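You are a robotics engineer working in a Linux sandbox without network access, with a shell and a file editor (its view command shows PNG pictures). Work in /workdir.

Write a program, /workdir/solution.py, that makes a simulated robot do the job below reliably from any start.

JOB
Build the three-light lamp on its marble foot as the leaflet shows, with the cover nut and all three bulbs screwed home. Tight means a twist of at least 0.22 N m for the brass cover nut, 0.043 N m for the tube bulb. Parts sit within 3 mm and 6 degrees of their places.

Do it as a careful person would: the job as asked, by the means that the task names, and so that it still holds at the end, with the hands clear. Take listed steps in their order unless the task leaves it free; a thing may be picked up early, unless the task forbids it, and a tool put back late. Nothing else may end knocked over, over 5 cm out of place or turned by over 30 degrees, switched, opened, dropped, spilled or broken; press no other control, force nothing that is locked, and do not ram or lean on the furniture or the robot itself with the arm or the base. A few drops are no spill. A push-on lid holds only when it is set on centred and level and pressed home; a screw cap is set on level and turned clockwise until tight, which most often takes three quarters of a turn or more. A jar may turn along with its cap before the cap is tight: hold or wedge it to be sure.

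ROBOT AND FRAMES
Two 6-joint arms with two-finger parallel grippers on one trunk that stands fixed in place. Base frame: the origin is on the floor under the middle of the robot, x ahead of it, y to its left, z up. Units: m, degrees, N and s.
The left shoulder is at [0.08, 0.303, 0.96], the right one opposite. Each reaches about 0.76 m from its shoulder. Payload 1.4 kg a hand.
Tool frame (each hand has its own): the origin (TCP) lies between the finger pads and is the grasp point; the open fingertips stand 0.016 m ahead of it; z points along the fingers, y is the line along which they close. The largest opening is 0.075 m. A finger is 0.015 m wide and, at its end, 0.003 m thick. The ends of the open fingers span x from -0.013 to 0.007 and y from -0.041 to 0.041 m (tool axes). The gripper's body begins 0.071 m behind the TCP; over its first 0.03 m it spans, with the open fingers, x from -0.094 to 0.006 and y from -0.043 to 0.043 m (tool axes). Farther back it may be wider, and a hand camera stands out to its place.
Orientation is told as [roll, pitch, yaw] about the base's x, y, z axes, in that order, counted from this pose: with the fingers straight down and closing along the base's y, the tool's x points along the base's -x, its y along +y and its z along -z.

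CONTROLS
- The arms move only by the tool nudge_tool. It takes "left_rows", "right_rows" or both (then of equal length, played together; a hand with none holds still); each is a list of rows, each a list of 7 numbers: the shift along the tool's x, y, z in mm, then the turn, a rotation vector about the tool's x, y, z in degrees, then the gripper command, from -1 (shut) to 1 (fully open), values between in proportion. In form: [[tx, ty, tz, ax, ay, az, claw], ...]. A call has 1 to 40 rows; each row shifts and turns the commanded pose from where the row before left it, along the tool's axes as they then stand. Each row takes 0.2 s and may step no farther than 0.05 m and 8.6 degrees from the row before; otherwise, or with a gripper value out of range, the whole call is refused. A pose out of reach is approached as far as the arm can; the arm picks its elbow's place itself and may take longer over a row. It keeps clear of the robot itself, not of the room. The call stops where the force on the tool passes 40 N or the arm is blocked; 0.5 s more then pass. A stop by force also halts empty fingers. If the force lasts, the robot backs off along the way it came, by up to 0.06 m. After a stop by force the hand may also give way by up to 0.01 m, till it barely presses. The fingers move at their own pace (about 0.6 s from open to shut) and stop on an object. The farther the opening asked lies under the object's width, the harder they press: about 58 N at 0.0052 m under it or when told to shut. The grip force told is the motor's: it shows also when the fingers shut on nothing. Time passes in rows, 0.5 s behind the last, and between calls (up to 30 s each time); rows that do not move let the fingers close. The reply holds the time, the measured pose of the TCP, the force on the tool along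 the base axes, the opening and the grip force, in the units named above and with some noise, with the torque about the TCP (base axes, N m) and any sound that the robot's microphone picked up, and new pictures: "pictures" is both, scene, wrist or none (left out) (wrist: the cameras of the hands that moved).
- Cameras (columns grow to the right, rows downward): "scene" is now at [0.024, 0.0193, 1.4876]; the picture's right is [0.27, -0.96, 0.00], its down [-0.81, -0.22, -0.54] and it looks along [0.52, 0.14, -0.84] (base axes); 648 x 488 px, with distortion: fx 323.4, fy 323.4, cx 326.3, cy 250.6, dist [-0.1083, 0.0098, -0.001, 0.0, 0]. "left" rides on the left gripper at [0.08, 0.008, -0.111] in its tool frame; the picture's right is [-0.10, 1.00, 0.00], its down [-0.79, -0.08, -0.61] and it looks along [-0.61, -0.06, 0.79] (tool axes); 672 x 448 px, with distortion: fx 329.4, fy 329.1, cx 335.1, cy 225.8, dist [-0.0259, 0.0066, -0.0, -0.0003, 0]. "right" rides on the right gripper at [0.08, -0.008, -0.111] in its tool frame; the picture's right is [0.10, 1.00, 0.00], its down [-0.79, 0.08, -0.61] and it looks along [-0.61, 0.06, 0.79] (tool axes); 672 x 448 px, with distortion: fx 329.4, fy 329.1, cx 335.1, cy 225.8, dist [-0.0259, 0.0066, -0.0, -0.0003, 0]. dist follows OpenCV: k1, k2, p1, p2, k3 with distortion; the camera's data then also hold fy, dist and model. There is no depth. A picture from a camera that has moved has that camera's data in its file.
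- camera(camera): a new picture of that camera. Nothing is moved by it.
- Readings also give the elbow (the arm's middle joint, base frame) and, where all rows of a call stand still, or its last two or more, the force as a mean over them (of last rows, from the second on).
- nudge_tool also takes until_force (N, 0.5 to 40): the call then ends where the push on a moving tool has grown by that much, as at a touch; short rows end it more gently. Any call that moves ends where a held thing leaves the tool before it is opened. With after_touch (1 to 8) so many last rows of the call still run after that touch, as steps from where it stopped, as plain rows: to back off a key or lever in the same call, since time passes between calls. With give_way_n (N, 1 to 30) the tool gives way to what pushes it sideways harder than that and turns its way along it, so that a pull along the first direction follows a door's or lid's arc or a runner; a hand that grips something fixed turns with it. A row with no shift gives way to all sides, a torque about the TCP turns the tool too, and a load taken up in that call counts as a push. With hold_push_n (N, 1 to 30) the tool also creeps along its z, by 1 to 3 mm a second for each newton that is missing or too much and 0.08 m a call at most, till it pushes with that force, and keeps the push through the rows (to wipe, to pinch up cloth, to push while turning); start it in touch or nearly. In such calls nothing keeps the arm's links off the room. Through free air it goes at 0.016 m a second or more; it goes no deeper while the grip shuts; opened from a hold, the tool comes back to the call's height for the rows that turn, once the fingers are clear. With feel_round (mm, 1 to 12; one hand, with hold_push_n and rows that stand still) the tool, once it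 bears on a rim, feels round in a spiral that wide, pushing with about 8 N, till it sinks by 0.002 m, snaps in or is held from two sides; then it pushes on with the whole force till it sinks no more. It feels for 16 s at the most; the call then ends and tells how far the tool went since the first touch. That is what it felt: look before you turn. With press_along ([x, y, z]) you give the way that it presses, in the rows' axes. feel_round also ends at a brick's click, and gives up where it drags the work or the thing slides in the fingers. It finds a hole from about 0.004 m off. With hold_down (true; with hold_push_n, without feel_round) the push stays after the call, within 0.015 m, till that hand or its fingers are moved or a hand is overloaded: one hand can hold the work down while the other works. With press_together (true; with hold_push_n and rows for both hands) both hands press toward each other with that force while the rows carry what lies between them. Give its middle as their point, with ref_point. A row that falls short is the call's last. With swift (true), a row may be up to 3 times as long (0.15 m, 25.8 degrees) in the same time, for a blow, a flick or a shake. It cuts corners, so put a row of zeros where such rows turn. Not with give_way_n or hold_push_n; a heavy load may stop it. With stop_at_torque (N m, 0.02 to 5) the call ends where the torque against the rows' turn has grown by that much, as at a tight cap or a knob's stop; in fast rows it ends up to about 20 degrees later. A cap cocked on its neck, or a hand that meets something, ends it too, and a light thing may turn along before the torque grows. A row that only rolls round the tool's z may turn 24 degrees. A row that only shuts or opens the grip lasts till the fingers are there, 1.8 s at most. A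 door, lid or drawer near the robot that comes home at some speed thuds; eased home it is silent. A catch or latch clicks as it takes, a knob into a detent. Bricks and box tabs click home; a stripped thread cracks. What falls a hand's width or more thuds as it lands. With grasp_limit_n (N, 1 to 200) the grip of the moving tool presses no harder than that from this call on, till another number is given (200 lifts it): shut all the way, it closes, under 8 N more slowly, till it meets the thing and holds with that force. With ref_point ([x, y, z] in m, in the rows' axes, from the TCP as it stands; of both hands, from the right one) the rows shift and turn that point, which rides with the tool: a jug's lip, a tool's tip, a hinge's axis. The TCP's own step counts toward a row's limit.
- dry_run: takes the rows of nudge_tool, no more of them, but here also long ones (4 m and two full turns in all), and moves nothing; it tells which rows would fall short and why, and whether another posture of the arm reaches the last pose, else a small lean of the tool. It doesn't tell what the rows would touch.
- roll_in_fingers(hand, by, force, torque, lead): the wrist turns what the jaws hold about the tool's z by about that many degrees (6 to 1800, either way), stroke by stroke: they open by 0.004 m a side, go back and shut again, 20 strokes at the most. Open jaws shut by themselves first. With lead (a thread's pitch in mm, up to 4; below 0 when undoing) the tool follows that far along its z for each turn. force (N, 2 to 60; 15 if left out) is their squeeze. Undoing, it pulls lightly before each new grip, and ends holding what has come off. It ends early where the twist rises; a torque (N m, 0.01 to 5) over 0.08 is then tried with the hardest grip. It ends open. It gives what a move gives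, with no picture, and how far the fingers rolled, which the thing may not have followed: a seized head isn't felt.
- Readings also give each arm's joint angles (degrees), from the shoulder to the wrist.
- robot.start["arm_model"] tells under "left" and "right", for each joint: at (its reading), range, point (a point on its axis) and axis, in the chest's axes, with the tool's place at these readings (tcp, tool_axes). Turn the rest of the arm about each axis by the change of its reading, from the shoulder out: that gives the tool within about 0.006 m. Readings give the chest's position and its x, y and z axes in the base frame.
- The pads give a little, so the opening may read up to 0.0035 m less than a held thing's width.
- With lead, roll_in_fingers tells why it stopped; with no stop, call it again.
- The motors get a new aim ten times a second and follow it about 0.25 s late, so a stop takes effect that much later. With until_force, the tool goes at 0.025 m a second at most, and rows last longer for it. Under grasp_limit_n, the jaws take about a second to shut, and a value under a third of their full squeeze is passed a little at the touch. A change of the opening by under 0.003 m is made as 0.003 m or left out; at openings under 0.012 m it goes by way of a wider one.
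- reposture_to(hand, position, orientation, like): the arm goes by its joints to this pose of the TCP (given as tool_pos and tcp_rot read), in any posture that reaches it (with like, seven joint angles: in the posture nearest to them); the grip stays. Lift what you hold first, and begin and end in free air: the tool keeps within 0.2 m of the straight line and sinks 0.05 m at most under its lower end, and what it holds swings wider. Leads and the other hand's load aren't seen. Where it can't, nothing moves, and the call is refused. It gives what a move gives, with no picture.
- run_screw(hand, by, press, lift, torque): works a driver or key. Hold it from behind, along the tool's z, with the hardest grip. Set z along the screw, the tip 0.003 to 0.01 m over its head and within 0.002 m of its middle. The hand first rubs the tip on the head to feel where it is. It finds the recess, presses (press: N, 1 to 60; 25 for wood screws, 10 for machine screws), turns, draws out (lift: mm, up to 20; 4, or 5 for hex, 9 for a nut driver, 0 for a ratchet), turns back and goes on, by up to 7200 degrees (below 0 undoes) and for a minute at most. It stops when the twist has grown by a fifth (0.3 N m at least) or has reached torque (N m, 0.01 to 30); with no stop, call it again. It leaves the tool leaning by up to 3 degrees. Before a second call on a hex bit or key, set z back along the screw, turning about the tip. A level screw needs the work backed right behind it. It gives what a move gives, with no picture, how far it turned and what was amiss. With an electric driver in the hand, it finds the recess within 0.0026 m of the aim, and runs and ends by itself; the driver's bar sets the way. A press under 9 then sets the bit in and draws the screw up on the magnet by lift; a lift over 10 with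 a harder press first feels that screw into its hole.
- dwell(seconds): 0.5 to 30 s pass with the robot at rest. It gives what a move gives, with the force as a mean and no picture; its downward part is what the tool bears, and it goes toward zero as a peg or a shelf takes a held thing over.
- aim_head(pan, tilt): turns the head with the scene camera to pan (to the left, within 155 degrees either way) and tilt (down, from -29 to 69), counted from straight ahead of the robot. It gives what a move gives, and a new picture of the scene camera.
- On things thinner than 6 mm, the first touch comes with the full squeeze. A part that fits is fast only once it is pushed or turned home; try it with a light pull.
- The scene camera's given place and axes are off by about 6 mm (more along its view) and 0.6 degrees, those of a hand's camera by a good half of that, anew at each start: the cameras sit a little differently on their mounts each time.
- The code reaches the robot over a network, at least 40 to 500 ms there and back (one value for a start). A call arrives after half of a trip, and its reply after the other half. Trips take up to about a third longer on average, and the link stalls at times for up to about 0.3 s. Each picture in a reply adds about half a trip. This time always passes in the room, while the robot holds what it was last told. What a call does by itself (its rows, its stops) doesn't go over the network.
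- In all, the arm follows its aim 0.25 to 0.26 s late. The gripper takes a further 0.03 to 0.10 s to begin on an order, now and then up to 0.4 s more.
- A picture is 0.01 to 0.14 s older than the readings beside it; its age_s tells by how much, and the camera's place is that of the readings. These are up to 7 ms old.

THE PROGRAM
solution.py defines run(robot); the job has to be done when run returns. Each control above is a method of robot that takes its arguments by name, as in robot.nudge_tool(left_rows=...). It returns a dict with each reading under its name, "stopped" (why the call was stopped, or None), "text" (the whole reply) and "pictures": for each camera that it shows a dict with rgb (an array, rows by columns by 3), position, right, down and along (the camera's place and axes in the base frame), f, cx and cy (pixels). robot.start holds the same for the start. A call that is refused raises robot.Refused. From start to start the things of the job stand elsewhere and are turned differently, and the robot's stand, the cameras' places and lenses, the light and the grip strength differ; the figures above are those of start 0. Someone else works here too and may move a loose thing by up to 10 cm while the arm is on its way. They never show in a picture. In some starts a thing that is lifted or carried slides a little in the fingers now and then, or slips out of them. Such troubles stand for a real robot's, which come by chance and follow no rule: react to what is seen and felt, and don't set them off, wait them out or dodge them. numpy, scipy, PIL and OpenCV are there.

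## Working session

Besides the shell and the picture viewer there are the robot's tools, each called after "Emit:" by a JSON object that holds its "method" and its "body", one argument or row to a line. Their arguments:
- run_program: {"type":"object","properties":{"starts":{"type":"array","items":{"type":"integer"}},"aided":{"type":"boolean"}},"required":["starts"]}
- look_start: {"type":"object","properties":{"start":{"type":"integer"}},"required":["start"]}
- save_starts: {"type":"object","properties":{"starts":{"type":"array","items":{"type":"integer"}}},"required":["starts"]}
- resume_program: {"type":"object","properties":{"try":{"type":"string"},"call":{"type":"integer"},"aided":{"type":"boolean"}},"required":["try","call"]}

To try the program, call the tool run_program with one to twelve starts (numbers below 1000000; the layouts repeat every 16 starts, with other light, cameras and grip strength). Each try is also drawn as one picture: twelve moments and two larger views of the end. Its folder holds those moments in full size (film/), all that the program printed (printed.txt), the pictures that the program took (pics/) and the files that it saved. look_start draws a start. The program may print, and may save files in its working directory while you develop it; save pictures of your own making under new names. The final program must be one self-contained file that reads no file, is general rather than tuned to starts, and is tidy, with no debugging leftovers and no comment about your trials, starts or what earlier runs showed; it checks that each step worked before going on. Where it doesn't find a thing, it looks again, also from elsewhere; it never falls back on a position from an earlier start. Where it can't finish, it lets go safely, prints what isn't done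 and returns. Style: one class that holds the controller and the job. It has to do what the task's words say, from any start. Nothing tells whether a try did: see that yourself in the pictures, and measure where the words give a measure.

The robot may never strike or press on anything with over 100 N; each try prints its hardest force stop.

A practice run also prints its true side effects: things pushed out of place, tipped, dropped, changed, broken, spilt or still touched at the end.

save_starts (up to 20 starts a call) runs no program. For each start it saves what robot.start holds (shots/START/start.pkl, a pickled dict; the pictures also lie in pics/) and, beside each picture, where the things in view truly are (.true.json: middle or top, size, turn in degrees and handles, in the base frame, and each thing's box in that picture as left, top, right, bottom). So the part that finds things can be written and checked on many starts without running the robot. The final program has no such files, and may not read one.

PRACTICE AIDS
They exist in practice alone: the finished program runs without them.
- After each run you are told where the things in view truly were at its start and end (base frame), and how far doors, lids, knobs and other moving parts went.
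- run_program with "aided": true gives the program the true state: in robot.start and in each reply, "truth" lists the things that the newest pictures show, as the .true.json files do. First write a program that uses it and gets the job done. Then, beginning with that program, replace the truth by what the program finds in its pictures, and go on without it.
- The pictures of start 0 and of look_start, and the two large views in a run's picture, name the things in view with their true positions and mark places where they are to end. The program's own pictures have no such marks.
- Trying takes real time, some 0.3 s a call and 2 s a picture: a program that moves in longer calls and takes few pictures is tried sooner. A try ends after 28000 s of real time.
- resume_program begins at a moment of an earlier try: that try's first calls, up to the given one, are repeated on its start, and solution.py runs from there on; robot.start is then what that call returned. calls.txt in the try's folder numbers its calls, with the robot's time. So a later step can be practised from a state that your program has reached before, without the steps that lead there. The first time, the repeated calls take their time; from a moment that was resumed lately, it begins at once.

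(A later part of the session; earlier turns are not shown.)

```bash
cd /workdir; cat src/e_plan.py src/b4_plan.py
```

```text
    # ------------------------------------------------------------ planning

    def room(self, hand=None, but=(), more=()):
        """What a hand has to keep clear of: things, clutter and, if the hand is named, the other arm."""
        things = self.shapes(*but, *[part for part in self.parts if part.hand and part.hand == hand]) + list(more)
        points = np.vstack([self.clutter] + [carry(T, shape.skin) for shape, T in things])
        balls = []
        if hand:
            middles, radii = padded(*arm_balls(OTHER[hand], self.tool(OTHER[hand])[None], self.width(OTHER[hand])))
            balls = list(zip(middles[0], radii))
        return Record(tree=cKDTree(points, balanced_tree=False), balls=balls)

    def strain(self, hand, tools):
        """The cost of standing near the ends of the joints."""
        room = inverse(hand, inv(self.level) @ tools, self.errors[hand][:6])[1]
        return np.where(room > 4 * DEG, (np.maximum(18 * DEG - room, 0) / (8 * DEG)) ** 2, np.inf)

    def reach_cost(self, hand, tools, opening, rise):
        """The cost of holding at tool poses, drawing back from them and rising from them."""
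        cost = np.full(len(tools), np.inf)
        k = (finger_height(tools, opening) > MM) & (tools[:, 2, 2] < 0.3)
        stations = [tools[k], tools[k] @ pose((0, 0, -BACK)), shifted(tools[k], rise * UP)]
        cost[k] = (np.max([self.strain(hand, T) for T in stations], 0)
                   + ((np.arccos(np.minimum(-tools[k, 2, 2], 1)) - 20 * DEG) / (25 * DEG)) ** 2 + (np.abs(tools[k, 2, 1]) / 0.25) ** 2)
        return cost

    def room_cost(self, hand, tools, opening, rise, room):
        stations = [tools @ pose((0, 0, -share * BACK)) for share in (0, 0.3, 1)]
        stations += [shifted(tools, share * rise * UP) for share in (0.4, 1)]
        return crowding(np.min([hand_gaps(room, hand, T, opening) for T in stations], 0))

    def hold_costs(self, hand, kind, T, rise, room, building=False):
        """The cost of each of a thing's holds where it rests at T."""
        holds = HOLDS[kind]
        tools = T @ holds.T
        cost = self.reach_cost(hand, tools, holds.opening, rise)
        cost[(cost > 12) | ~holds.clear | (building & ~holds.builds)] = np.inf
        if len(k := np.flatnonzero(np.isfinite(cost))):
            cost[k] += self.room_cost(hand, tools[k], holds.opening[k], rise, room)
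        return cost + self.setbacks * self.dice.random(holds.family.max() + 1)[holds.family]

    def free_spots(self, kind, attitude, count, keep_off):
        """Poses, at random, at which a thing could rest on bare table with room round it."""
        shape = SHAPES[kind]
        covered = np.any([footprint(*thing) for thing in keep_off], 0)
        room = np.minimum(distance_to(~self.free) + 5 * MM, distance_to(covered))
        cells = np.argwhere(room > 0.02)
        spots = MAP[tuple(cells[self.dice.integers(len(cells), size=count)].T)]
        poses = pose(np.c_[spots, 0 * spots[:, 0]], np.outer(self.dice.uniform(0, 2 * np.pi, count), UP))
        poses = poses @ resting(kind, attitude)
        rim = np.round((carry(poses, thinned(shape.corners, 15 * MM))[..., :2] - MAP[0, 0]) / CELL).astype(int)
        gap = room[tuple(np.moveaxis(np.clip(rim, 0, np.array(room.shape) - 1), -1, 0))].min(1)
        return poses, np.where(gap > 0.015, (np.maximum(0.04 - gap, 0) / 0.015) ** 2, np.inf)

    def draw(self, costs, count):
        odds = np.exp((costs.min() - costs) / 1.5)
        return self.dice.choice(len(costs), count, p=odds / odds.sum())

    def plan_relay(self, part, giver, starts, taker, ends, ghosts=(), count=20000):
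        """The best way to set a thing down on the table, so that it can be taken on from there."""
        holds = HOLDS[part.kind]
        stands = part.kind != "bulb" and part.T[2, 2] < 0.98
        attitude = np.eye(4) if stands else shifted(part.T, -part.T[:3, 3])
        poses, cost = self.free_spots(part.kind, attitude, count, self.shapes(part) + list(ghosts))
        i, j = self.draw(starts.costs, count), self.draw(ends, count)
        give, take = poses @ starts.T[i], poses @ holds.T[j]
        cost += starts.costs[i] + ends[j] + 2 * norm(poses[:, :2, 3] - part.T[:2, 3])
        k = np.isfinite(cost)
        cost[k] += (self.reach_cost(giver, give[k], starts.opening[i[k]], BACK)
                    + self.reach_cost(taker, take[k], holds.opening[j[k]], BACK))
        now, later = self.room(but=[part]), self.room(but=[part], more=ghosts)
        k, total = cheapest(cost, lambda k: self.room_cost(giver, give[k], starts.opening[i[k]], BACK, now)
                            + self.room_cost(taker, take[k], holds.opening[j[k]], BACK, later))
        return Record(way="table", hand=giver, cost=total + 4, **{} if k is None else dict(hold=i[k], T=poses[k]))

    def plan_handover(self, part, giver, starts, ends, count=40000):
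        """The best way to pass a thing to the other hand in the air."""
        holds, taker, dice = HOLDS[part.kind], OTHER[giver], self.dice
        i, j = self.draw(starts.costs, count), self.draw(ends, count)
        at = dice.uniform((0.22, -0.25, 0.84), (0.46, 0.25, 1.08), (count, 3))
        take = tool_pose(at, dice.uniform(-130, 30, count) * DEG * SIDE[taker], dice.uniform(0, 100, count) * DEG)
        take = take @ pose(turn=np.outer(dice.normal(0, 25 * DEG, count), UP))
        poses = take @ inv(holds.T)[j]
        give = poses @ starts.T[i]
        cost = starts.costs[i] + ends[j] + 10 * (at[:, 2] - 0.84) + 2 * (1 + take[:, 2, 2]) ** 2
        cost += np.where((give[:, :3, 2] * take[:, :3, 2]).sum(1) < 0.4, 0, np.inf)
        for hand, tools in ((giver, give), (taker, take)):
            for back in (0, BACK):
                k = np.isfinite(cost)
                cost[k] += self.strain(hand, tools[k] @ pose((0, 0, -back))) / 2
        room = self.room(but=[part])

        def further(k):
            arms = [[padded(*arm_balls(hand, tools[k] @ pose((0, 0, -back)), opening)) for back in (0, 0.02, BACK)]
                    for hand, tools, opening in ((giver, give, starts.opening[i[k]]), (taker, take, holds.opening[j[k]]))]
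            apart = np.min([(norm(a[:, :, None] - b[:, None]) - ra[:, None] - rb).min((1, 2))
                            for (a, ra), (b, rb) in [(arms[0][0], arm) for arm in arms[1]]
                            + [(arm, arms[1][0]) for arm in arms[0][1:]]], 0)
            clear = np.min([np.minimum(gaps(room, a, r), (a[..., 2] - r).min(1) - TABLE) for a, r in arms[0] + arms[1]], 0)
            return crowding(apart) + crowding(clear - 0.005)

        k, total = cheapest(cost, further)
        return Record(way="air", hand=giver, cost=total + 4,
                      **{} if k is None else dict(hold=i[k], T=poses[k], next_hold=j[k]))

    def start_holds(self, part):
        """For each hand that could take a thing, or has it: the holds to start from."""
        holds, starts = HOLDS[part.kind], {}
        if part.hand:
            return {part.hand: Record(T=part.hold[None], costs=np.zeros(1), opening=holds.opening[[part.hold_index]],
                                      index=np.array([part.hold_index]))}
        room = self.room(but=[part])
        for hand in HANDS:
            costs = self.hold_costs(hand, part.kind, part.T, BACK, room)
            if len(k := np.flatnonzero(np.isfinite(costs))):
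                starts[hand] = Record(T=holds.T[k], costs=costs[k], opening=holds.opening[k], index=k)
        return starts

    def end_holds(self, part, seat):
        """For each hand that reaches a seat: what each hold costs there."""
        holds, room, ends = HOLDS[part.kind], self.room(but=[part]), {}
        for hand in HANDS:
            costs = self.hold_costs(hand, part.kind, seat, SEATS[part.kind][1] * MM + 0.03, room, building=True)
            best = np.full(holds.family.max() + 1, np.inf)
            np.minimum.at(best, holds.family, costs)
            if np.isfinite(best).any():
                ends[hand] = best[holds.family]
        return ends

    def plan_relays(self, part, starts, ends, ghosts=()):
        if part.kind == "bulb":
            ends = {hand: np.where(HOLDS["bulb"].passes, 5.0, np.inf) for hand in HANDS}
        return [self.plan_relay(part, giver, starts[giver], taker, ends[taker], ghosts) for giver in starts for taker in ends]

    def best_leg(self, legs, starts):
        leg = min(legs, key=lambda leg: leg.cost, default=Record(cost=np.inf))
        if np.isfinite(leg.cost):
            leg.hold = starts[leg.hand].index[leg.hold]
        return leg

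    def best_turn(self, part, seat):
        """The turn on its seat, among those that a held part's shape allows, at which the hand has it easiest; its cost."""
        turns, rise = SPINS[::{"arm": 36, "hub": 12}.get(part.kind, 1)], SEATS[part.kind][1] * MM + 0.03
        tools, opening = seat @ turns @ part.hold, np.full(len(turns), HOLDS[part.kind].opening[part.hold_index])
        room = self.room(but=[part])
        k, cost = cheapest(self.reach_cost(part.hand, tools, opening, rise),
                           lambda k: self.room_cost(part.hand, tools[k], opening[k], rise, room))
        return turns[k or 0], cost

    def plan_move(self, part, seat, ends, detours):
        """The first leg of the best way to bring a thing to its seat."""
        starts, legs = self.start_holds(part), []
        for hand in HANDS:
            if hand in starts and hand in ends:
                costs = starts[hand].costs + ends[hand][starts[hand].index]
                if part.hand:
                    costs[0] = self.best_turn(part, seat)[1] / 2 if HOLDS[part.kind].builds[part.hold_index] else np.inf
                legs.append(Record(way="direct", hand=hand, cost=costs.min(), hold=costs.argmin()))
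            if detours and hand in starts and OTHER[hand] in ends and part.T[2, 2] < 0.9:
                legs.append(self.plan_handover(part, hand, starts[hand], ends[OTHER[hand]]))
        if detours and min([leg.cost for leg in legs] + [np.inf]) > 6 + 3 * (part.kind == "bulb"):
            legs += self.plan_relays(part, starts, ends, lamp_at(self.site))
        return self.best_leg(legs, starts)

    def plan_route(self, hand, start, end):
        """Stations between which the hand can swing, with what it holds, clear of everything."""
        room, opening = self.room(hand), self.width(hand)
        load = [carry(inv(part.hold), thinned(SHAPES[part.kind].skin, 0.012)) for part in self.parts if part.hand == hand]

        def gap(tools):
            found = [hand_gaps(room, hand, tools, opening), finger_height(tools, opening)]
            for points in load:
                points = carry(tools, points)
                found += [gaps(room, points, 2 * MM), points[..., 2].min(1) - TABLE]
            return np.min(found, 0)

        ends = inverse(hand, np.array([start, end]))[0]
        end_gaps = gap(np.array([start, end]))
        for margin, count, spread in ((0.028, 40, 0.1), (0.016, 80, 0.14), (0.006, 120, 0.14)):
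            stations = forward(hand, ends[0] + self.dice.uniform(-0.3, 1.3, (count, 1)).clip(0, 1) * (ends[1] - ends[0]))[0]
            stations = shifted(stations, self.dice.normal(0, spread / 2, (count, 3)) * (1, 1, 0)
                               + np.outer(self.dice.uniform(0, 1.5 * spread, count), UP))
            stations = stations @ pose(turn=np.outer(self.dice.uniform(0, 3 * spread, count), (0, -1, 0)))
            stations = stations[np.isfinite(self.strain(hand, stations))]
            stations = np.array([start, end, *stations[gap(stations) > margin]] if len(stations) else [start, end])
            q = inverse(hand, stations)[0]
            lengths = norm((q[:, None] - q) * (0.4, 0.35, 0.3, 0.2, 0.15, 0.08)) + 0.03
            checked = set()
            for _ in range(150):
                before = sparse.csgraph.dijkstra(lengths, indices=1, return_predecessors=True)[1]
                path = [0]
                while path[-1] > 1 or len(path) == 1:
                    path.append(before[path[-1]])
                if path[-1] < 0:
                    break
                for a, b in set(zip(path, path[1:])) - checked:
                    tools = forward(hand, np.linspace(q[a], q[b], int(lengths[a, b] / 0.012) + 2))[0]
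                    need = end_gaps[:, None] - 2 * MM + 0.25 * norm(tools[:, :3, 3] - stations[:2, None, :3, 3])
                    if (gap(tools) < np.minimum(need.min(0), margin)).any():
                        lengths[a, b] = lengths[b, a] = 0
                        break
                    checked.add((a, b))
                else:
                    return list(stations[path[1:]])
        raise Setback(f"no free way for the {hand} hand")

    def plan_site(self):
        """The pose of the foot, turned as the hub is to be, at which both hands reach the lamp best."""
        foot, holds = self.loose("foot")[0], HOLDS["bulb"]
        tools, reaches = holds.T[holds.builds], np.arange(0.15, 0.72, 0.02)
        spots = np.vstack([foot.T[:2, 3], np.mgrid[0.32:0.47:0.01, -0.08:0.19:0.01].reshape(2, -1).T])
        spot, yaw = (a.ravel() for a in np.mgrid[:len(spots), 0:120:10])
        sites = pose(np.c_[spots[spot], np.full(len(spot), TABLE)], np.outer(yaw * DEG, UP))
        axes = np.stack([seat_on(sites, "arm", stack)[:, :2, 3] for stack in range(3)] + [spots[spot]], 1)
        cost = 2.0 * (spot > 0)
        for hand in HANDS:
            way = np.array([0.8, -0.6 * SIDE[hand], 0])
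            ease = [self.reach_cost(hand, shifted(tools, shoulder(hand) + reach * way - 0.075 * UP), 0.04 + 0 * tools[:, 0, 0],
                                    0.08).min() for reach in reaches]
            cost += 2 * np.interp(norm(axes - shoulder(hand)[:2]), reaches, np.minimum(ease, 4)).sum(1)
        cells = tuple(np.moveaxis(np.round((axes - MAP[0, 0]) / CELL).astype(int), -1, 0))
        edge = distance_to(~self.free | footprint(SHAPES["block"], self.loose("block")[0].T) if self.loose("block") else ~self.free)
        cost += np.where((edge[cells][:, STEM] > 0.07) | (spot == 0), 0, np.inf)
        cost += ((np.maximum(0.07 - cKDTree(self.clutter[self.clutter[:, 2] > TABLE + 0.06, :2]).query(axes)[0], 0) / 0.02) ** 2).sum(1)
        for part in self.parts:
            if part.kind in SEATS:
                gap = distance_to(footprint(SHAPES[part.kind], part.T))[cells]
                late = part.kind not in ("column", "hub")
                cost += 1.5 * ((gap[:, STEM] < 0.08) & (spot > 0) | late & (gap.min(1) < 0.04))
        self.say("site", sites[cost.argmin()][:2, 3], yaw[cost.argmin()], cost.min(), cost[spot == 0].min())  #D
        return sites[cost.argmin()]

    def in_the_way(self, part):
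        """Whether a loose part stands where the foot is to go, or couldn't be taken once the lamp has grown."""
        foot = self.loose("foot")[0]
        gap = norm(carry(part.T, SHAPES[part.kind].spots)[:, :2] - self.site[:2, 3]).min()
        if gap > 0.22:
            return False
        if gap < 0.078 and norm(foot.T[:3, 3] - self.site[:3, 3]) > 0.012:
            return True
        kinds = [*SEATS, None]
        lamp = lamp_at(self.site, kinds[kinds.index(part.kind) + (COUNTS[part.kind] > 1)])
        earlier = [other for other in self.parts if other.kind in kinds[:kinds.index(part.kind)]]
        room = self.room(but=[part, foot, *earlier], more=lamp)
        return min(self.hold_costs(hand, part.kind, part.T, BACK, room, part.kind != "bulb").min() for hand in HANDS) > 4

    def plan_view(self, hand, point, rise, distance, bearings, subjects=(), busy=(), count=4000):
        """A pose from which a hand's camera sees a point, from about that far and that steeply, and across the bearings."""
        dice = self.dice
        bearing, rises = dice.uniform(-np.pi, np.pi, count), rise + dice.uniform(-12, 35, count) * DEG
        distances = distance + dice.uniform(0, 0.13, count)
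        eyes = point + distances[:, None] * np.c_[-np.cos(rises) * np.cos(bearing), -np.cos(rises) * np.sin(bearing), np.sin(rises)]
        aside, below = dice.uniform(-25, 25, count) * DEG, dice.uniform(16, 32, count) * DEG
        tools = tool_pose(eyes, bearing + aside, np.pi / 2 - rises - below) @ pose(-CAMERA)
        cost = (self.strain(hand, tools) + ((distances - distance) / 0.07) ** 2 + ((rises - rise) / (20 * DEG)) ** 2
                + sum(6 * np.cos(bearing - other) ** 2 for other in bearings) + (aside / (30 * DEG)) ** 2)
        room = self.room(hand)
        for T in busy:
            middles, radii = padded(*arm_balls(OTHER[hand], T[None], 0.075))
            room.balls += list(zip(middles[0], radii))
        things = self.shapes(*subjects) + hand_shapes(self.tool(OTHER[hand]), self.width(OTHER[hand]))
        probes = point + np.array([(x, y, z) for x, y in ((16, 0), (-16, 0), (0, 16), (0, -16)) for z in (-20, -5, 15)]) * MM
        best, rest = np.split(np.argsort(cost), [1200])
        cost[rest] = np.inf
        cost[best] += crowding(hand_gaps(room, hand, tools[best], 0.075) - 0.012)
        k, total = cheapest(cost, lambda k: np.array([16 * hidden(eyes[n], probes, things).mean() for n in k]), 240)
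        self.say("view", hand, total, None if k is None else (bearing[k] / DEG, rises[k] / DEG, distances[k] * 100))  #D
        return Record(cost=total, **{} if k is None else dict(T=tools[k], bearing=bearing[k]))

    def plan_strokes(self, part):
        """The hand, the first hold and the angle of the best stroke that turns a part clockwise."""
        holds, room, strokes = HOLDS[part.kind], self.room(but=[part]), []
        middle = shifted(self.seat(part.kind, part.stack), THREADS[part.kind].start / 2 * MM * UP)
        for hand in HANDS:
            costs = self.hold_costs(hand, part.kind, middle, 0.02, room, building=True) + (holds.tilt / (25 * DEG)) ** 2
            worst = costs = costs.reshape(-1, 36)
            for steps in range(1, 17):
                worst = np.maximum(worst, np.roll(costs, steps, 1))
                if steps >= 4:
                    strokes.append((worst.min() + 70 / steps, hand, worst.argmin(), steps))
        cost, hand, index, steps = min(strokes)
        self.say("strokes", hand, cost, holds.tilt[index] / DEG, steps)  #D
        if not np.isfinite(cost):
            raise Setback(f"no room to turn the {part.kind}")
        return hand, holds.T[index], steps * 10 * DEG


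# ---------------------------------------------------------------- holds and the room they need

# height on the thing, its width there, how far ahead of the TCP the pads meet it (mm); whether it is fit to build with
GRIPS = {"foot": [(62, 7.2, 0, 1)], "column": [(55.5, 41.2, 2, 1), (25, 45.6, 3, 0)], "hub": [(12.5, 58, 7, 1)],
         "arm": [(62, 19.3, 0, 1), (13, 28.8, 6, 0)], "nut": [(26, 27.9, 3, 1)], "cup": [(10.6, 51, 9, 1)],
         "sleeve": [(38.5, 37.9, 3, 1), (14, 26.9, 5, 0)], "shade": [(62, 63.5, 9, 1)],
         "bulb": [(42, 24, 3, 1), (34, 24, 7, 0), (23, 24, 7, 0), (4.5, 13, 7, 0)]}
SQUEEZE = {"foot": 200, "column": 30, "hub": 35, "arm": 45, "nut": 30, "cup": 18, "sleeve": 18, "shade": 14, "bulb": 14}
DROOP = {"foot": 0.022}      # how far a thing's weight pulls the hand down
TILTS = np.r_[-135:-14:15, 0, 8, 15, 22, 30, 37, 45, 52, 60:136:15] * DEG
SPINS = upright(0, 0, 0) @ pose(turn=np.outer(np.arange(36) * 10 * DEG, UP))
BACK = 0.065        # how far the hand draws back from a hold
CAMERA = np.array([0.08, 0, -0.111])

# balls that fill the hand: x, y, z and radius in mm
FINGER_BALLS = np.array([(x, y, z, r) for xs, y, z, r in [
    ((-2, 5), 1.7, 12, 3), ((-11, -4, 3), 2.7, 3, 4), ((-19, -8, 2), 4, -8, 5.5), ((-29, -14, 0), 7.5, -22, 8),
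    ((-44, -23, -3), 11, -38, 11), ((-68, -48, -28, -6), 14, -56, 14)] for x in xs]) * MM
BODY_BALLS = np.array([(x, y, -86, 26) for x in (-74, -44, -14) for y in (-24, 24)]
                      + [(-44, 0, -125, 40), (-44, 0, -166, 46), (88, 0, -121, 31), (25, 0, -115, 14),
                         (52, 0, -118, 14)]) * MM
FINGER_CORNERS = np.array([(x, y, z) for x, z, ys in [(7, 15, (0, 3)), (-4, 15, (0, 3)), (-17, 0, (6,)), (-80, -53, (25,))]
                           for y in ys]) * MM


def both_fingers(points, opening):
    points = points + np.multiply.outer(opening / 2, (0, 1, 0))[..., None, :]
    return np.concatenate([points, points * (1, -1, 1)], -2)


def widest_between(shape, tool):
    """The opening at which the fingers, or a slightly larger pair, would first meet a thing."""
    x, y, z = carry(inv(tool), shape.spots).T / MM
    between = (z < 16) & (x < 8) & (x > np.interp(z, (-76, -53, -32, -10, 0, 15), (-94, -80, -45, -26, -17, -4)) - 2)
    return 2 * MM * (np.abs(y) - np.interp(z, (-53, -15), (3, 0)))[between].max(initial=0)


def holds_of(kind):
    """The tool poses, in a thing's own frame, at which the hand may hold it."""
    spins = np.arange(3, 36, 6) if kind == "hub" else np.arange(36)
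    grip, tilt, spin = (a.ravel() for a in np.meshgrid(np.arange(len(GRIPS[kind])), TILTS, spins, indexing="ij"))
    height, width, lead, firm = np.array(GRIPS[kind], float)[grip].T
    T = SPINS[spin] @ tool_pose(np.outer(height * MM, UP), 0 * tilt, tilt) @ pose(np.outer(-lead * MM, UP))
    _, first, family = np.unique(np.c_[grip, tilt, spin % {"arm": 36, "hub": 12}.get(kind, 1)], axis=0,
                                 return_index=True, return_inverse=True)
    skin = cKDTree(SHAPES[kind].skin)
    clear = np.array([widest_between(SHAPES[kind], T[k]) < (width[k] + 3.5) * MM
                      and (skin.query(carry(T[k], BODY_BALLS[:, :3]))[0] > BODY_BALLS[:, 3]).all() for k in first])[family]
    return Record(T=T, width=width * MM, tilt=tilt, family=family, clear=clear, opening=np.minimum(width + 20, 75) * MM,
                  builds=(firm > 0) & (tilt >= 0) & (tilt < 46 * DEG),
                  passes=clear & (height < 25) & (np.abs(tilt + np.pi / 2) < 0.3))


HOLDS = {kind: holds_of(kind) for kind in GRIPS}


def arm_balls(hand, tools, opening):
    """Middles and radii of balls that fill fingers, hand and forearm at each tool pose."""
    points = forward(hand, inverse(hand, tools)[0])[1]
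    fore = points[:, 3, None] + np.linspace(0, 1, 5)[:, None] * (points[:, 2, None] - points[:, 3, None])
    return (np.concatenate([carry(tools, both_fingers(FINGER_BALLS[:, :3], opening)), carry(tools, BODY_BALLS[:, :3]),
                            fore], 1), np.r_[FINGER_BALLS[:, 3], FINGER_BALLS[:, 3], BODY_BALLS[:, 3], [0.05] * 5])


def padded(middles, radii):
    """An arm's balls with the room that the robot keeps between its arms."""
    return middles, radii + np.where(radii > 0.025, 14 * MM, MM)


def finger_height(tools, opening):
    return carry(tools, both_fingers(FINGER_CORNERS, opening))[..., 2].min(-1) - TABLE


def gaps(room, middles, radii):
    """How far each set of balls keeps from the points in the room, the other arm and the robot's deck and shoulders."""
    near = np.minimum(room.tree.query(middles, distance_upper_bound=0.085)[0], 0.085)
    deck = norm(np.maximum(np.abs(middles - (-0.2, 0, 0.83)) - (0.36, 0.42, 0.063), 0)) - 4 * MM
    shoulders = norm(np.maximum(np.abs(np.abs(middles) - (0.06, 0.3, 0.94)) - (0, 0, 0.05), 0)) - 0.056
    near = np.minimum(near, np.minimum(deck, shoulders))
    for middle, radius in room.balls:
        near = np.minimum(near, norm(middles - middle) - radius)
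    return (near - radii).min(-1)


def hand_gaps(room, hand, tools, opening):
    middles, radii = arm_balls(hand, tools, opening)
    body = 2 * len(FINGER_BALLS)
    return np.minimum(gaps(room, middles, radii), (middles[:, body:, 2] - radii[body:]).min(1) - TABLE)


def crowding(gap):
    """The cost of coming this near to something."""
    return np.where(gap > 1.5 * MM, (np.maximum(12 * MM - gap, 0) / (4.5 * MM)) ** 2, np.inf)


def cheapest(costs, further, most=900):
    """The choice whose known cost and further cost add up least, and that sum. Further costs are found lazily."""
    order, best = np.argsort(costs)[:most], (None, np.inf)
    for first in range(0, len(order), 60):
        batch = order[first:first + 60]
        batch = batch[costs[batch] < best[1]]
        if not len(batch):
            break
        total = costs[batch] + further(batch)
        if total.min() < best[1]:
            best = batch[total.argmin()], total.min()
    return best
```

```bash
cd /workdir; cat src/f_skill.py src/g_hand.py
```

```text
    # ------------------------------------------------------------ keeping track of things

    def lamp(self, but=None):
        return [part for part in self.parts if part.stack is not None and part is not but]

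    def stacked(self, stack, but=None):
        return [part for part in self.lamp(but) if part.stack == stack]

    def mounted(self, kind, stack):
        return next((part for part in self.stacked(stack) if part.kind == kind), None)

    def seat(self, kind, stack):
        return seat_on(self.site, kind, stack)

    def move_lamp(self, move):
        self.site = move @ self.site
        for part in self.lamp():
            part.T = self.seat(part.kind, part.stack) @ part.perch

    def fit_parts(self, views, parts, free, start=np.eye(4)):
        """The move that lays some of the lamp's parts on what the views show."""
        shape = joined([(SHAPES[part.kind], part.T) for part in parts])
        others = [(SHAPES[part.kind], (np.eye(4) if part.stack is None else start) @ part.T)
                  for part in self.parts if not any(part is member for member in parts)]
        found = search(views, shape, start, free, others)
        self.show(views, shape, found, others, f"parts{len(parts)}")  #D
        return found

    def follow_lamp(self, views, but=None):
        """Finds where the lamp now stands: work on it may have shifted or turned it."""
        self.move_lamp(upright(*self.site[:2, 3], TABLE, yaw_of(self.site)) @ inv(self.site))
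        parts, middle = self.lamp(but), self.site[:3, 3]
        keyed, tries = any(part.kind in SYMMETRY for part in parts), []
        free = freedom(middle, np.diag([3, 3, 1.5]) * MM, [2 * keyed * DEG * UP])
        for view, yaw in [(view, 0) for view in views] + [(views[-1], yaw) for yaw in range(-60, 60, 8) if keyed]:
            tries.append(self.fit_parts([view], parts, free, turned(np.eye(4), yaw * DEG * UP, middle)))
            if not yaw and tries[-1].share > 0.45 and tries[-1].length > 150:
                break
        found = max(tries, key=lambda found: found.share * min(found.length, 150))
        self.say("lamp", (carry(found.T, middle) - middle) / MM, yaw_of(found.T) / DEG, found.share, len(tries))  #D
        if found.share < 0.33:
            self.lose(self.mounted("foot", STEM), "isn't where it was")
        self.move_lamp(found.T)

    def fit_stack(self, view, stack, but=None):
        parts = self.stacked(stack, but)
        keyed = any(part.kind in SYMMETRY for part in parts)
        return self.fit_parts([view], parts, freedom(self.seat("foot", stack)[:3, 3], np.diag([2, 2, 1.2]) * MM,
                                                     np.diag([0.6, 0.6, 1.5 * keyed]) * DEG))

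    def fit_held(self, views, part, slack=1.0):
        tool = self.tool(part.hand)
        axes = slack * tool[:3, :3].T
        turns = list(axes * np.array([[1.2], [3], [1.2]]) * DEG) + [3 * DEG * part.T[:3, 2]] * (part.kind in SYMMETRY)
        free = freedom(tool[:3, 3], axes * np.array([[2], [0.8], [2]]) * MM, turns)
        found = search(views, SHAPES[part.kind], part.T, free, self.shapes(part))
        self.show(views, SHAPES[part.kind], found, self.shapes(part), f"held {part.kind}")  #D
        return found

    def fit_near(self, view, parts, move, point):
        """Makes a move of some parts exact round a point."""
        shape = joined([(SHAPES[part.kind], move @ part.T) for part in parts], point, 0.034)
        found = fit([view], shape, np.eye(4), freedom(point, 0.5 * MM * np.eye(3), 0.5 * DEG * np.eye(3)), self.shapes(*parts), reach=1.6)
        shape.corners = shape.spots  #D
        self.show([view], shape, found, self.shapes(*parts), "near")  #D
        return found.T @ move

    def note_hold(self, part, T):
        self.say("hold moved", part.kind, (inv(self.tool(part.hand)) @ T)[:3, 3] / MM - inv(part.hold)[:3, 3] / MM,  #D
                 turn_between(part.T, T) @ self.tool(part.hand)[:3, :3] / DEG)  #D
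        part.T, part.hold = T, inv(T) @ self.tool(part.hand)

    def sight(self, part, stack, mouth, views):
        """Finds how a held part stands to the stack under it. Each camera counts most across its line of sight."""
        weight, pull = np.diag(np.repeat([10 * MM, 10 * DEG], 3) ** -2), np.zeros(6)
        self.follow_lamp(views)
        for view in views:
            below, held = self.fit_stack(view, stack), self.fit_held([view], part)
            if min(below.share, held.share) > 0.35:
                at = carry(held.T, mouth)
                stand = self.fit_near(view, self.stacked(stack), below.T, at - 0.01 * UP)
                T = inv(stand) @ self.fit_near(view, [part], held.T @ inv(part.T), at + 0.005 * UP) @ part.T
                point, ray = carry(part.T, mouth), unit(carry(part.T, mouth) - view.T[:3, 3])
                free = np.vstack([below.free, held.free])
                free = np.vstack([np.c_[free[:, :3] + np.cross(free[:, 3:], point), free[:, 3:]], np.r_[1.2 * MM * ray, 0, 0, 0],
                                  np.diag([0.15 * MM] * 3 + [0.3 * DEG] * 3)])
                own = np.linalg.inv(free.T @ free)
                miss = np.r_[carry(T, mouth) - point, turn_between(part.T, T)]
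                self.say("sight", view.hand, miss[:3] / MM, miss[3:] / DEG, np.sqrt((free ** 2).sum(0)[:3]) / MM)  #D
                weight, pull = weight + own, pull + own @ miss
        miss = np.linalg.solve(weight, pull)
        self.note_hold(part, shifted(turned(part.T, miss[3:], carry(part.T, mouth)), miss[:3]))

    def held(self, hand):
        return next((part for part in self.parts if part.hand == hand), None)

    def lose(self, part, why):
        """Strikes a thing off the list, to be looked for."""
        self.parts = [other for other in self.parts if other is not part]
        self.traces.append(part.T[:3, 3])
        raise Setback(f"the {part.kind} {why}")

    def check_grip(self, hand):
        if (part := self.held(hand)) and self.width(hand) < min(0.6 * part.width, part.width - 5 * MM):
            self.lose(part, "slipped out of the fingers")

    def check_hold(self, part, view):
        """Finds how a thing now sits in the fingers."""
        self.check_grip(part.hand)
        found = self.fit_held([view], part)
        if found.share < 0.55:
            found = max(found, self.fit_held([view], part, 3), key=lambda found: found.share)
        if found.share > 0.35:
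            self.note_hold(part, found.T)

    def check_resting(self, part, view):
        """Finds how a thing now rests where it was last seen."""
        others = self.shapes(part)
        found = locate([view], part.kind, part.T, 3 * MM, others)
        self.show([view], SHAPES[part.kind], found, others, f"rest {part.kind}")  #D
        self.say("rests", part.kind, (found.T - part.T)[:3, 3] / MM)  #D
        if found.share < 0.42:
            self.lose(part, "isn't where it was")
        part.T = found.T

    def fit_seated(self, part, views, lean=0.0):
        """A mounted part's pose over its seat, by the view that shows it best."""
        tries = []
        for view in views:
            below = self.fit_stack(view, STEM if part.kind == "arm" else part.stack, but=part).T
            others = [(SHAPES[other.kind], below @ other.T) for other in self.lamp(part)]
            free = freedom(carry(below @ part.T, mouth_of(part.kind)), np.diag([1.5, 1.5, 2.5 + 15 * lean]) * MM,
                           np.diag([lean, lean, 2 * DEG * (part.kind in SYMMETRY)]))
            found = search([view], SHAPES[part.kind], below @ part.T, free, others)
            self.show([view], SHAPES[part.kind], found, others, "seated")  #D
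            found.T = inv(below @ self.seat(part.kind, part.stack)) @ found.T
            self.say("seated", found.T[:3, 3] / MM, lean_of(found.T) / DEG, found.share, round(found.length))  #D
            tries.append(found)
        return max(tries, key=lambda found: found.share * min(found.length, 300) ** 0.5)

    def check_seat(self, part, views):
        """Makes sure that a part sits where it was put. Returns how far a screwed part has still to go."""
        self.follow_lamp(views, but=part)
        found = self.fit_seated(part, views)
        if found.share < 0.45:
            found = max(found, self.fit_seated(part, views, 10 * DEG), key=lambda found: found.share)
        if found.share < 0.35:
            self.lose(part, "isn't on its seat")
        height = found.T[2, 3]
        if height - first_perch(part.kind)[2, 3] > 3 * MM or lean_of(found.T) > 8 * DEG:
            part.T, part.stack = self.seat(part.kind, part.stack) @ found.T, None
            raise Setback(f"the {part.kind} isn't down on its seat")
        if part.kind in THREADS:
            part.perch = pose(height * UP)
        if part.kind == "nut" and height < MM:
            for stack in range(3):
                self.mounted("arm", stack).perch = np.eye(4)
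        return height

    def add_mounted(self, kind, stack):
        """Looks whether a lost part has come down on its seat."""
        part = Record(kind=kind, hand=None, stack=stack, cleared=True, tight=kind not in THREADS, perch=first_perch(kind))
        part.T = self.seat(kind, stack) @ part.perch
        if views := self.look_at(carry(part.T, SHAPES[kind].middle), 25 * DEG, 0.2, 2):
            self.follow_lamp(views)
            part.T = self.seat(kind, stack) @ part.perch
            if any((found := self.fit_seated(part, views, lean)).share > 0.55 and found.length > 100 for lean in (0, 10 * DEG)):
                self.parts.append(part)
                self.check_seat(part, views)

    def look_at(self, point, rise, distance, looks):
        """Views of a point from several sides, by the hands that are empty."""
        views, bearings = [], []
        for _ in range(looks):
            plans = {hand: self.plan_view(hand, point, rise, distance, bearings) for hand in HANDS if not self.held(hand)}
            hand = min(plans, key=lambda hand: plans[hand].cost + 4 * (point[1] * SIDE[hand] < 0))
            if np.isfinite(plans[hand].cost):
                self.opening[hand] = 0.075
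                bearings.append(plans[hand].bearing)
                with suppress(Setback):
                    self.travel(hand, plans[hand].T, pictures="wrist")
                    views.append(self.view(hand))
        return views

    def seek(self):
        """Looks for what is missing: where it was last, on its seat, then all over the table."""
        near = [np.r_[trace[:2], TABLE] for trace in self.traces]
        spots = [np.array([x, y, TABLE]) for y in np.arange(-0.4, 0.8, 0.16) for x in (0.28, 0.46)]
        views, self.traces = [], []
        for points, looks in ((near, 3), (spots, 1)):
            views += [view for point in points for view in self.look_at(point, 45 * DEG, 0.27, looks)]
            if views:
                self.add_missing(views, self.region & np.any([norm(MAP - point[:2]) < 0.2 for point in points], 0), all_rests)
            if points is near and self.mounted("foot", STEM):
                kind, stack = self.open_places()[0]
                if kind in self.missing() and not self.mounted(kind, stack):
                    self.add_mounted(kind, stack)
            if not self.missing().keys() - {"block"}:
                return
        raise Setback(f"can't find {', '.join(self.missing())}")

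    # ------------------------------------------------------------ taking and putting

    def close_on(self, part, hand, index, check):
        """Brings an open hand to a hold and shuts it. `check` finds the thing anew in a picture."""
        holds = HOLDS[part.kind]
        self.opening[hand] = holds.opening[index]
        self.travel(hand, part.T @ holds.T[index] @ pose((0, 0, -BACK)), pictures="wrist")
        check(part, self.view(hand))
        self.settle(hand, part.T @ holds.T[index] @ pose((0, 0, -0.025)), 1.5 * MM)
        check(part, self.look(hand))
        tool = part.T @ holds.T[index]
        self.glide(hand, tool, step=0.008)
        if norm(self.tool(hand)[:3, 3] - tool[:3, 3]) > 6 * MM:
            raise Setback(f"the fingers met something beside the {part.kind}")
        width = self.grip(hand, 0, SQUEEZE[part.kind])
        self.say("gripped", part.kind, hand, holds.tilt[index] / DEG, (inv(tool) @ self.tool(hand))[:3, 3] / MM,  #D
                 (width - holds.width[index]) / MM, self.reply[f"{hand}_grasp_force"])  #D
        return -6 * MM < width - holds.width[index] < 3 * MM

    def attach(self, part, hand, index):
        hold = inv(part.T) @ self.tool(hand)
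        part.hold = hold @ pose((0, (inv(hold) @ HOLDS[part.kind].T[index])[1, 3], 0))
        part.hand, part.hold_index, part.width = hand, index, self.width(hand)

    def take(self, part, hand, index):
        """Picks a thing up from where it rests."""
        self.park(OTHER[hand])
        if not self.close_on(part, hand, index, self.check_resting):
            raise Setback(f"the {part.kind} wasn't between the fingers")
        self.attach(part, hand, index)
        self.glide(hand, shifted(self.goal(hand), (BACK + DROOP.get(part.kind, 0)) * UP), step=0.015, pictures="wrist")
        self.rebase(hand)
        self.check_hold(part, self.view(hand))

    def draw_back(self, hand, opening, **options):
        self.grip(hand, opening)
        self.glide(hand, self.goal(hand) @ pose((0, 0, -BACK)), step=0.02, **options)

    def set_down(self, part, T):
        hand = part.hand
        self.travel(hand, shifted(T, 0.04 * UP) @ part.hold, pictures="wrist")
        self.check_hold(part, self.view(hand))
        self.settle(hand, shifted(T, 0.014 * UP) @ part.hold, 2 * MM)
        self.glide(hand, shifted(T, -(4 * MM + DROOP.get(part.kind, 0)) * UP) @ part.hold, step=0.004)
        self.say("set down", (part.T - T)[:3, 3] / MM, turn_between(T, part.T) / DEG, self.reply[f"{hand}_force"])  #D
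        part.hand, part.T = None, shifted(T, (part.T - T)[:3, 3] * (1, 1, 0))
        self.draw_back(hand, HOLDS[part.kind].opening[part.hold_index], pictures="wrist")
        self.check_resting(part, self.view(hand))

    def hand_over(self, part, leg):
        giver, taker = part.hand, OTHER[part.hand]

        def check(part, view):
            self.check_grip(giver)
            self.check_hold(part, view)

        self.travel(giver, leg.T @ part.hold, pictures="wrist")
        self.check_hold(part, self.view(giver))
        if not self.close_on(part, taker, leg.next_hold, check):
            raise Setback(f"the {taker} hand missed the {part.kind}")
        opening = HOLDS[part.kind].opening[part.hold_index]
        self.attach(part, taker, leg.next_hold)
        self.draw_back(giver, opening)
        self.check_hold(part, self.look(taker))
        self.park(giver)

    def mount(self, part, stack):
        """Lowers a held part onto its seat, with both cameras looking on."""
        hand, helper, kind = part.hand, OTHER[part.hand], part.kind
        under, entry = STEM if kind == "arm" else stack, SEATS[kind][1] * MM
        stop, mouth = first_perch(kind)[2, 3] * (kind in THREADS), mouth_of(kind)
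        turn, cost = self.best_turn(part, self.seat(kind, stack))
        if not np.isfinite(cost):
            raise Setback(f"the {kind} can't be brought to its seat as it is held")

        def over(height, x=0.0, y=0.0):
            return self.seat(kind, stack) @ pose((x, y, height)) @ turn @ part.hold

        def miss():
            return (inv(self.seat(kind, stack)) @ part.T @ np.r_[mouth, 1])[:3] - mouth

        def feel_round(rim):
            turns = np.arange(24) * 55 * DEG
            spiral = np.linspace(1.5, 4.5, 24)[:, None] * MM * np.c_[np.cos(turns), np.sin(turns)]
            self.play({hand: [over(rim + MM)] + [over(rim - 3.5 * MM, *at) for at in spiral]
                       + [over(rim - depth * MM) for depth in (4, 7, 10)]})
            self.say("spiral", (miss() - rim * UP) / MM, self.reply[f"{hand}_force"])  #D

        self.travel(hand, over(entry + 0.025))
        point = carry(self.seat(kind, stack), mouth + entry * UP)
        sight_line = point - carry(self.tool(hand), CAMERA)
        watch = self.plan_view(helper, point, 22 * DEG, 0.19, [np.arctan2(sight_line[1], sight_line[0])],
                               [part, *self.stacked(under)], [over(0), over(0) @ pose((0, 0, -BACK))])
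        if np.isfinite(watch.cost):
            self.opening[helper] = 0.075
            self.travel(helper, watch.T)
        self.settle(hand, over(entry + 0.01), 2 * MM)
        for attempt in range(4):
            for _ in range(3):
                self.check_grip(hand)
                self.sight(part, under, mouth, [self.look(hand), self.look(helper)])
                before = miss()
                self.say("miss", miss() / MM)  #D
                self.settle(hand, over(entry + 4 * MM), 0.7 * MM)
                if norm(before[:2]) < 4 * MM:
                    break
            self.glide(hand, shifted(self.goal(hand), -13 * MM * self.seat(kind, stack)[:3, 2]), step=0.003)
            self.say("entered", (miss() - entry * UP) / MM, self.reply[f"{hand}_force"])  #D
            if miss()[2] > entry - 4 * MM:
                feel_round(entry)
            if miss()[2] < entry - 4 * MM:
                self.glide(hand, over(stop - 5 * MM), step=0.007)
                self.say("lowered", miss() / MM, self.reply[f"{hand}_force"])  #D
                if miss()[2] > stop + 4 * MM:
                    feel_round(miss()[2])
                    self.glide(hand, over(stop - 5 * MM), step=0.007)
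                if miss()[2] < stop + 4 * MM:
                    break
            self.look(hand), self.look(helper)  #D
            self.glide(hand, over(entry + 0.01), step=0.008)
            self.settle(hand, over(entry + 8 * MM), 2 * MM)
        else:
            raise Setback(f"the {kind} doesn't go on")
        self.check_grip(hand)
        part.stack, part.tight, part.perch = stack, kind not in THREADS, first_perch(kind)
        part.hand, part.T = None, self.seat(kind, stack) @ part.perch
        self.draw_back(hand, HOLDS[kind].opening[part.hold_index], pictures="wrist")
        self.check_seat(part, [self.view(hand), self.look(helper)])

    def tighten(self, part):
        """Turns a nut or a bulb clockwise, stroke by stroke, till it is seen home and goes no farther."""
        thread, (hand, hold, sweep) = THREADS[part.kind], self.plan_strokes(part)
        width = GRIPS[part.kind][0][1] * MM
        opening, lowest, stops, idle, beyond = width + 18 * MM, np.inf, 0, 0, 0

        def at(angle, press=0.0):
            return self.seat(part.kind, part.stack) @ upright(0, 0, part.perch[2, 3] - press * MM, -angle) @ hold

        self.park(OTHER[hand])
        self.opening[hand] = opening
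        self.travel(hand, at(0) @ pose((0, 0, -BACK)), pictures="wrist")
        self.check_seat(part, [self.view(hand)])
        self.settle(hand, at(0) @ pose((0, 0, -0.025)), 1.5 * MM)
        self.glide(hand, at(0), step=0.008, pictures="wrist")
        while True:
            height = self.check_seat(part, [self.view(hand)])
            home = height < thread.home * MM
            if height < lowest - 0.7 * MM:
                lowest, idle = height, 0
            part.tight = home and (stops >= 2 or beyond > thread.slip)
            if part.tight or stops > 3 or idle > 720 * DEG:
                break
            self.play({hand: [at(0), 0.0]}, grasp_limit_n=thread.squeeze)
            if abs(self.width(hand) - width) > 4 * MM:
                raise Setback(f"the {part.kind} isn't between the fingers")
            angles = np.linspace(0, sweep, int(sweep / (8 * DEG)) + 2)[1:]
            free = self.play({hand: [at(angle, thread.press * min(1, angle / (25 * DEG))) for angle in angles] + [at(sweep)]},
                             stop_at_torque=thread.twist)
            angle = -turn_between(at(0), self.tool(hand))[2]
            stops, idle, beyond = 0 if free else stops + 1, idle + max(angle, 20 * DEG), home * (beyond + angle)
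            self.say("stroke", angle / DEG, stops, self.width(hand) / MM, (self.tool(hand) - at(angle))[:3, 3] / MM, self.reply[f"{hand}_force"], self.reply[f"{hand}_moment"] @ UP * 100)  #D
            self.grip(hand, opening)
            self.say("opened", (self.tool(hand) - at(angle))[:3, 3] / MM)  #D
            back = [at(share * angle) for share in 1 - eased(int(abs(angle) / (14 * DEG)) + 2)]
            self.play({hand: back + back[-1:]}, swift=True, pictures="wrist")
            self.say("back", (self.tool(hand) - at(0))[:3, 3] / MM)  #D
        self.draw_back(hand, opening)
        if not part.tight:
            raise Setback(f"the {part.kind} doesn't come tight")
```

```bash
cd /workdir; cat src/h_job.py devrun.py sol_dev.py; cat lg; cat tmp/m1.py; cat tmp/ed.py
```

```text
    # ------------------------------------------------------------ the job

    def follow(self, part, leg):
        """Takes a thing, if it isn't held yet, and does a leg of its way that ends off the lamp."""
        if not np.isfinite(leg.cost):
            raise Setback(f"no way to move the {part.kind}")
        self.say("leg", part.kind, leg.way, leg.hand, leg.cost)  #D
        if not part.hand:
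            self.take(part, leg.hand, leg.hold)
        if leg.way == "table":
            self.set_down(part, leg.T)
        elif leg.way == "air":
            self.hand_over(part, leg)

    def clear(self, part):
        """Moves a part out of the lamp's way."""
        starts = self.start_holds(part)
        ends = {hand: np.where(HOLDS[part.kind].builds, 0, np.inf) for hand in HANDS}
        part.cleared = True
        self.follow(part, self.best_leg(self.plan_relays(part, starts, ends, lamp_at(self.site)), starts))

    def place_foot(self, foot):
        if norm(foot.T[:2, 3] - self.site[:2, 3]) > 0.02 and not self.lamp():
            starts, room, legs = self.start_holds(foot), self.room(but=[foot]), []
            for hand, start in starts.items():
                ends = self.hold_costs(hand, "foot", self.site, BACK, room, building=True).reshape(-1, 36)
                tilts, spins = np.divmod(start.index, 36)
                turns = np.arange(-17, 19)
                costs = start.costs[:, None] + ends[tilts[:, None], (spins[:, None] + turns) % 36] + (turns / 9) ** 2
                k, turn = np.unravel_index(costs.argmin(), costs.shape)
                legs.append(Record(way="table", hand=hand, hold=k, cost=costs.min(), T=self.site @ SPINS[turns[turn]]))
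            self.follow(foot, self.best_leg(legs, starts))
        foot.stack, foot.perch, foot.tight = STEM, np.eye(4), True
        self.move_lamp(pose(foot.T[:3, 3] - self.site[:3, 3]))

    def bring(self, kind, stack):
        """Does the next leg of the way of a part to its seat."""
        parts = [part for part in self.loose(kind) if part.hand] or self.loose(kind)
        seat = self.seat(kind, stack)
        ends = self.end_holds(parts[0], seat)
        for detours in (False, True):
            leg, part = min([(self.plan_move(part, seat, ends, detours), part) for part in parts], key=lambda pair: pair[0].cost)
            if leg.cost < 6:
                break
        self.follow(part, leg)
        if leg.way == "direct":
            self.mark(f"mount {kind} {stack}")  #D
            self.mount(part, stack)

    def open_places(self):
        """The kinds and stacks of the parts that aren't home yet, in the leaflet's order, far arms first."""
        stacks = sorted(range(3), key=lambda stack: -round(self.seat("arm", stack)[0, 3], 1)) + [STEM]
        return [(kind, stack) for kind in ["foot", *SEATS] for stack in stacks
                if stack in stacks_of(kind) and not ((part := self.mounted(kind, stack)) and part.tight)]

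    def next_step(self):
        kind, stack = self.open_places()[0]
        self.mark(f"{kind} {stack}")  #D
        if self.traces or not (self.mounted(kind, stack) or self.loose(kind)):
            self.seek()
        elif part := self.mounted(kind, stack):
            self.tighten(part)
        elif kind != "foot":
            self.bring(kind, stack)
        else:
            foot = self.loose("foot")[0]
            parts = [part for part in self.parts if part.kind in SEATS and not (foot.hand or self.lamp())]
            part = next((part for part in parts if part.hand), None) or next(
                (part for part in parts if not part.cleared and self.in_the_way(part)), None)
            self.clear(part) if part else self.place_foot(foot)

    def recover(self):
        """Brings empty hands away from whatever they were at."""
        for hand in HANDS:
            if not self.held(hand) and self.opening[hand] < 0.07:
                self.draw_back(hand, max(self.opening[hand], self.width(hand) + 0.02))
                self.grip(hand, 0.075)

    def leave(self):
        """Puts down what is still held, and takes the hands clear."""
        for hand in HANDS:
            with suppress(Setback):
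                if part := self.held(hand):
                    self.clear(part)
            with suppress(Setback):
                self.park(hand)

    def work(self):
        left = np.inf
        while self.open_places() and self.setbacks < LIMIT:
            try:
                self.next_step()
            except (Setback, self.robot.Refused) as setback:
                print(f"Setback: {setback}.")
                self.say("SETBACK", setback)  #D
                self.setbacks += 1
                self.recover()
            if len(self.open_places()) < left:
                self.setbacks, left = 0, len(self.open_places())

    def build(self):
        self.survey()
        for _ in range(2):
            with suppress(Setback):
                if self.missing().keys() - {"block"}:
                    self.seek()
        if not self.loose("foot"):
            print("Not done: the lamp's foot wasn't found.")
            return
        self.site = self.plan_site()
        self.work()
        self.leave()
        self.mark("end")  #D
        left = Counter(kind for kind, _ in self.open_places())
        print("Not done: " + ", ".join(f"{count} x {kind}" for kind, count in left.items()) if left else "The lamp is built.")


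def run(robot):
    LampBuilder(robot).build()
"""dev wrapper: logging, checkpoints, fit pictures"""
import sys,pickle,glob,time,os,traceback
sys.path.insert(0,'/workdir')
exec(compile(''.join(open(f).read() for f in sorted(glob.glob('/workdir/src/*.py'))),'all','exec'))
from devlib import Rec
from mont import tag
np.set_printoptions(precision=1,suppress=True,linewidth=170)
def crop(v,sh,T,others,t,size=300):
    px=project(v,carry(T,sh.corners))[0]
    lo,hi=np.clip(px.min(0),0,v.rgb.shape[1::-1]),np.clip(px.max(0),0,v.rgb.shape[1::-1]);c=(lo+hi)/2;w=max((hi-lo).max()*1.25,30);s=-size/w
    A=np.c_[np.eye(2)*s,size/2-s*c];im=cv2.warpAffine(v.rgb[:,:,::-1].copy(),A,(size,size),flags=cv2.INTER_CUBIC);im=(255*(im/255.)**.65).astype(np.uint8)
    l=outline(v,sh,T,others,100)
    if len(l.points):
        for p in project(v,carry(T,l.points))[0]@A[:,:2].T+A[:,2]: cv2.circle(im,(int(p[0]*16),int(p[1]*16)),14,(0,255,0),-1,cv2.LINE_AA,4)
    return tag(im,t)
class Dev(LampBuilder):
    def __init__(s,robot,resume=None):
        r=Rec(robot);LampBuilder.__init__(s,r);s._out=open('dev.txt','w');s._k=0;os.makedirs('fits',exist_ok=True);s._t=time.time()
        if resume:
            s.__dict__.update(pickle.load(open(f'/workdir/runs/{resume[0]}/ck_{resume[1]}.pkl','rb')));r._n=resume[1]
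    def say(s,*a): print(s.robot._n,*[round(float(x),2) if isinstance(x,float) else np.array(x) if isinstance(x,tuple) else x for x in a],file=s._out,flush=True)
    def mark(s,t):
        s.say('=====',t,'clock',s.reply['clock'],'real',round(time.time()-s._t),'cpu',round(time.process_time()))
        d={k:v for k,v in s.__dict__.items() if k[0]!='_' and k not in('robot','guesses')};d['reply']={k:v for k,v in s.reply.items() if k!='pictures'}
        pickle.dump(d,open(f'ck_{s.robot._n}.pkl','wb'))
    def show(s,views,shape,found,others,t):
        s.say('  fit',t,views[0].hand[0],found.share,round(found.length),found.amounts)
        for v in views[:2]:
            s._k+=1;cv2.imwrite(f'fits/{s.robot._n:04d}_{s._k:04d}.jpg',crop(v,shape,found.T,others,f'{s.robot._n}{v.hand[0]} {t} {found.share:.2f}'))
    def heard(s):
        t=[l for l in s.reply['text'].split('\n') if not l.startswith(('left_','right_','left joints','right joints','chest','head','clock','picture'))]
        if t: s.say('  !!',t)
LIMIT=3
import sys
sys.path.insert(0,'/workdir')
from devrun import *
def run(robot):
    b=Dev(robot)
    try:
        b.build()
    except Exception:
        b.say(traceback.format_exc());print('CRASH',traceback.format_exc()[-600:])
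#!/bin/bash
# lg <run>_start<n> from to [all]
f=runs/$1/dev.txt
awk -v a=${2:-0} -v b=${3:-99999} '($1+0>=a && $1+0<=b) || $1 !~ /^[0-9]+$/' $f | if [ -z "$4" ]; then grep -v "  fit\|settle\|hold moved\|view \|opened\| back "; else cat; fi | cut -c1-200
import sys;sys.path.insert(0,'/workdir')
from dv import *
def builder(run,ck):
    b=LampBuilder.__new__(LampBuilder);b.__dict__.update(pickle.load(open(f'/workdir/runs/{run}/ck_{ck}.pkl','rb')));return b
def viewof(b,L,n,h):
    b.reply=L[n];return b.view(h)
if __name__=='__main__':
    b=builder('013_start1',18);L=merged('runs/013_start1');ims=[]
    for n,h in ((42,'left'),(41,'right')):
        v=viewof(b,L,n,h);F=b.base(STEM).T
        f=search([v],SHAPES['foot'],F,freedom(F[:3,3],np.eye(3)*2*MM))
        print((f.T-F)[:3,3]*1000)
        c=project(v,carry(f.T,np.array([0,0,.022])))[0];s=-12;A=np.c_[np.eye(2)*s,250-s*c]
        im=cv2.warpAffine(v.rgb[:,:,::-1].copy(),A,(500,500),flags=cv2.INTER_CUBIC)
        for z in (18,21,24,27):
            a=np.arange(24)*15*DEG
            for p in project(v,carry(f.T,np.c_[3.6*np.cos(a),3.6*np.sin(a),0*a+z]*MM))[0]@A[:,:2].T+A[:,2]: cv2.circle(im,(int(p[0]),int(p[1])),1,{18:(0,0,255),21:(0,255,0),24:(255,0,0),27:(0,0,0)}[z],-1)
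        ims.append(im)
    montage(ims,2)
def sub(f,a,b,c=1):
    f='/workdir/src/'+f;s=open(f).read();assert a in s,(f,a);open(f,'w').write(s.replace(a,b,c))
def between(f,a,b,new):
    f='/workdir/src/'+f;s=open(f).read();i=s.index(a);j=s.index(b,i) if b else len(s);open(f,'w').write(s[:i]+new+s[j:])
```

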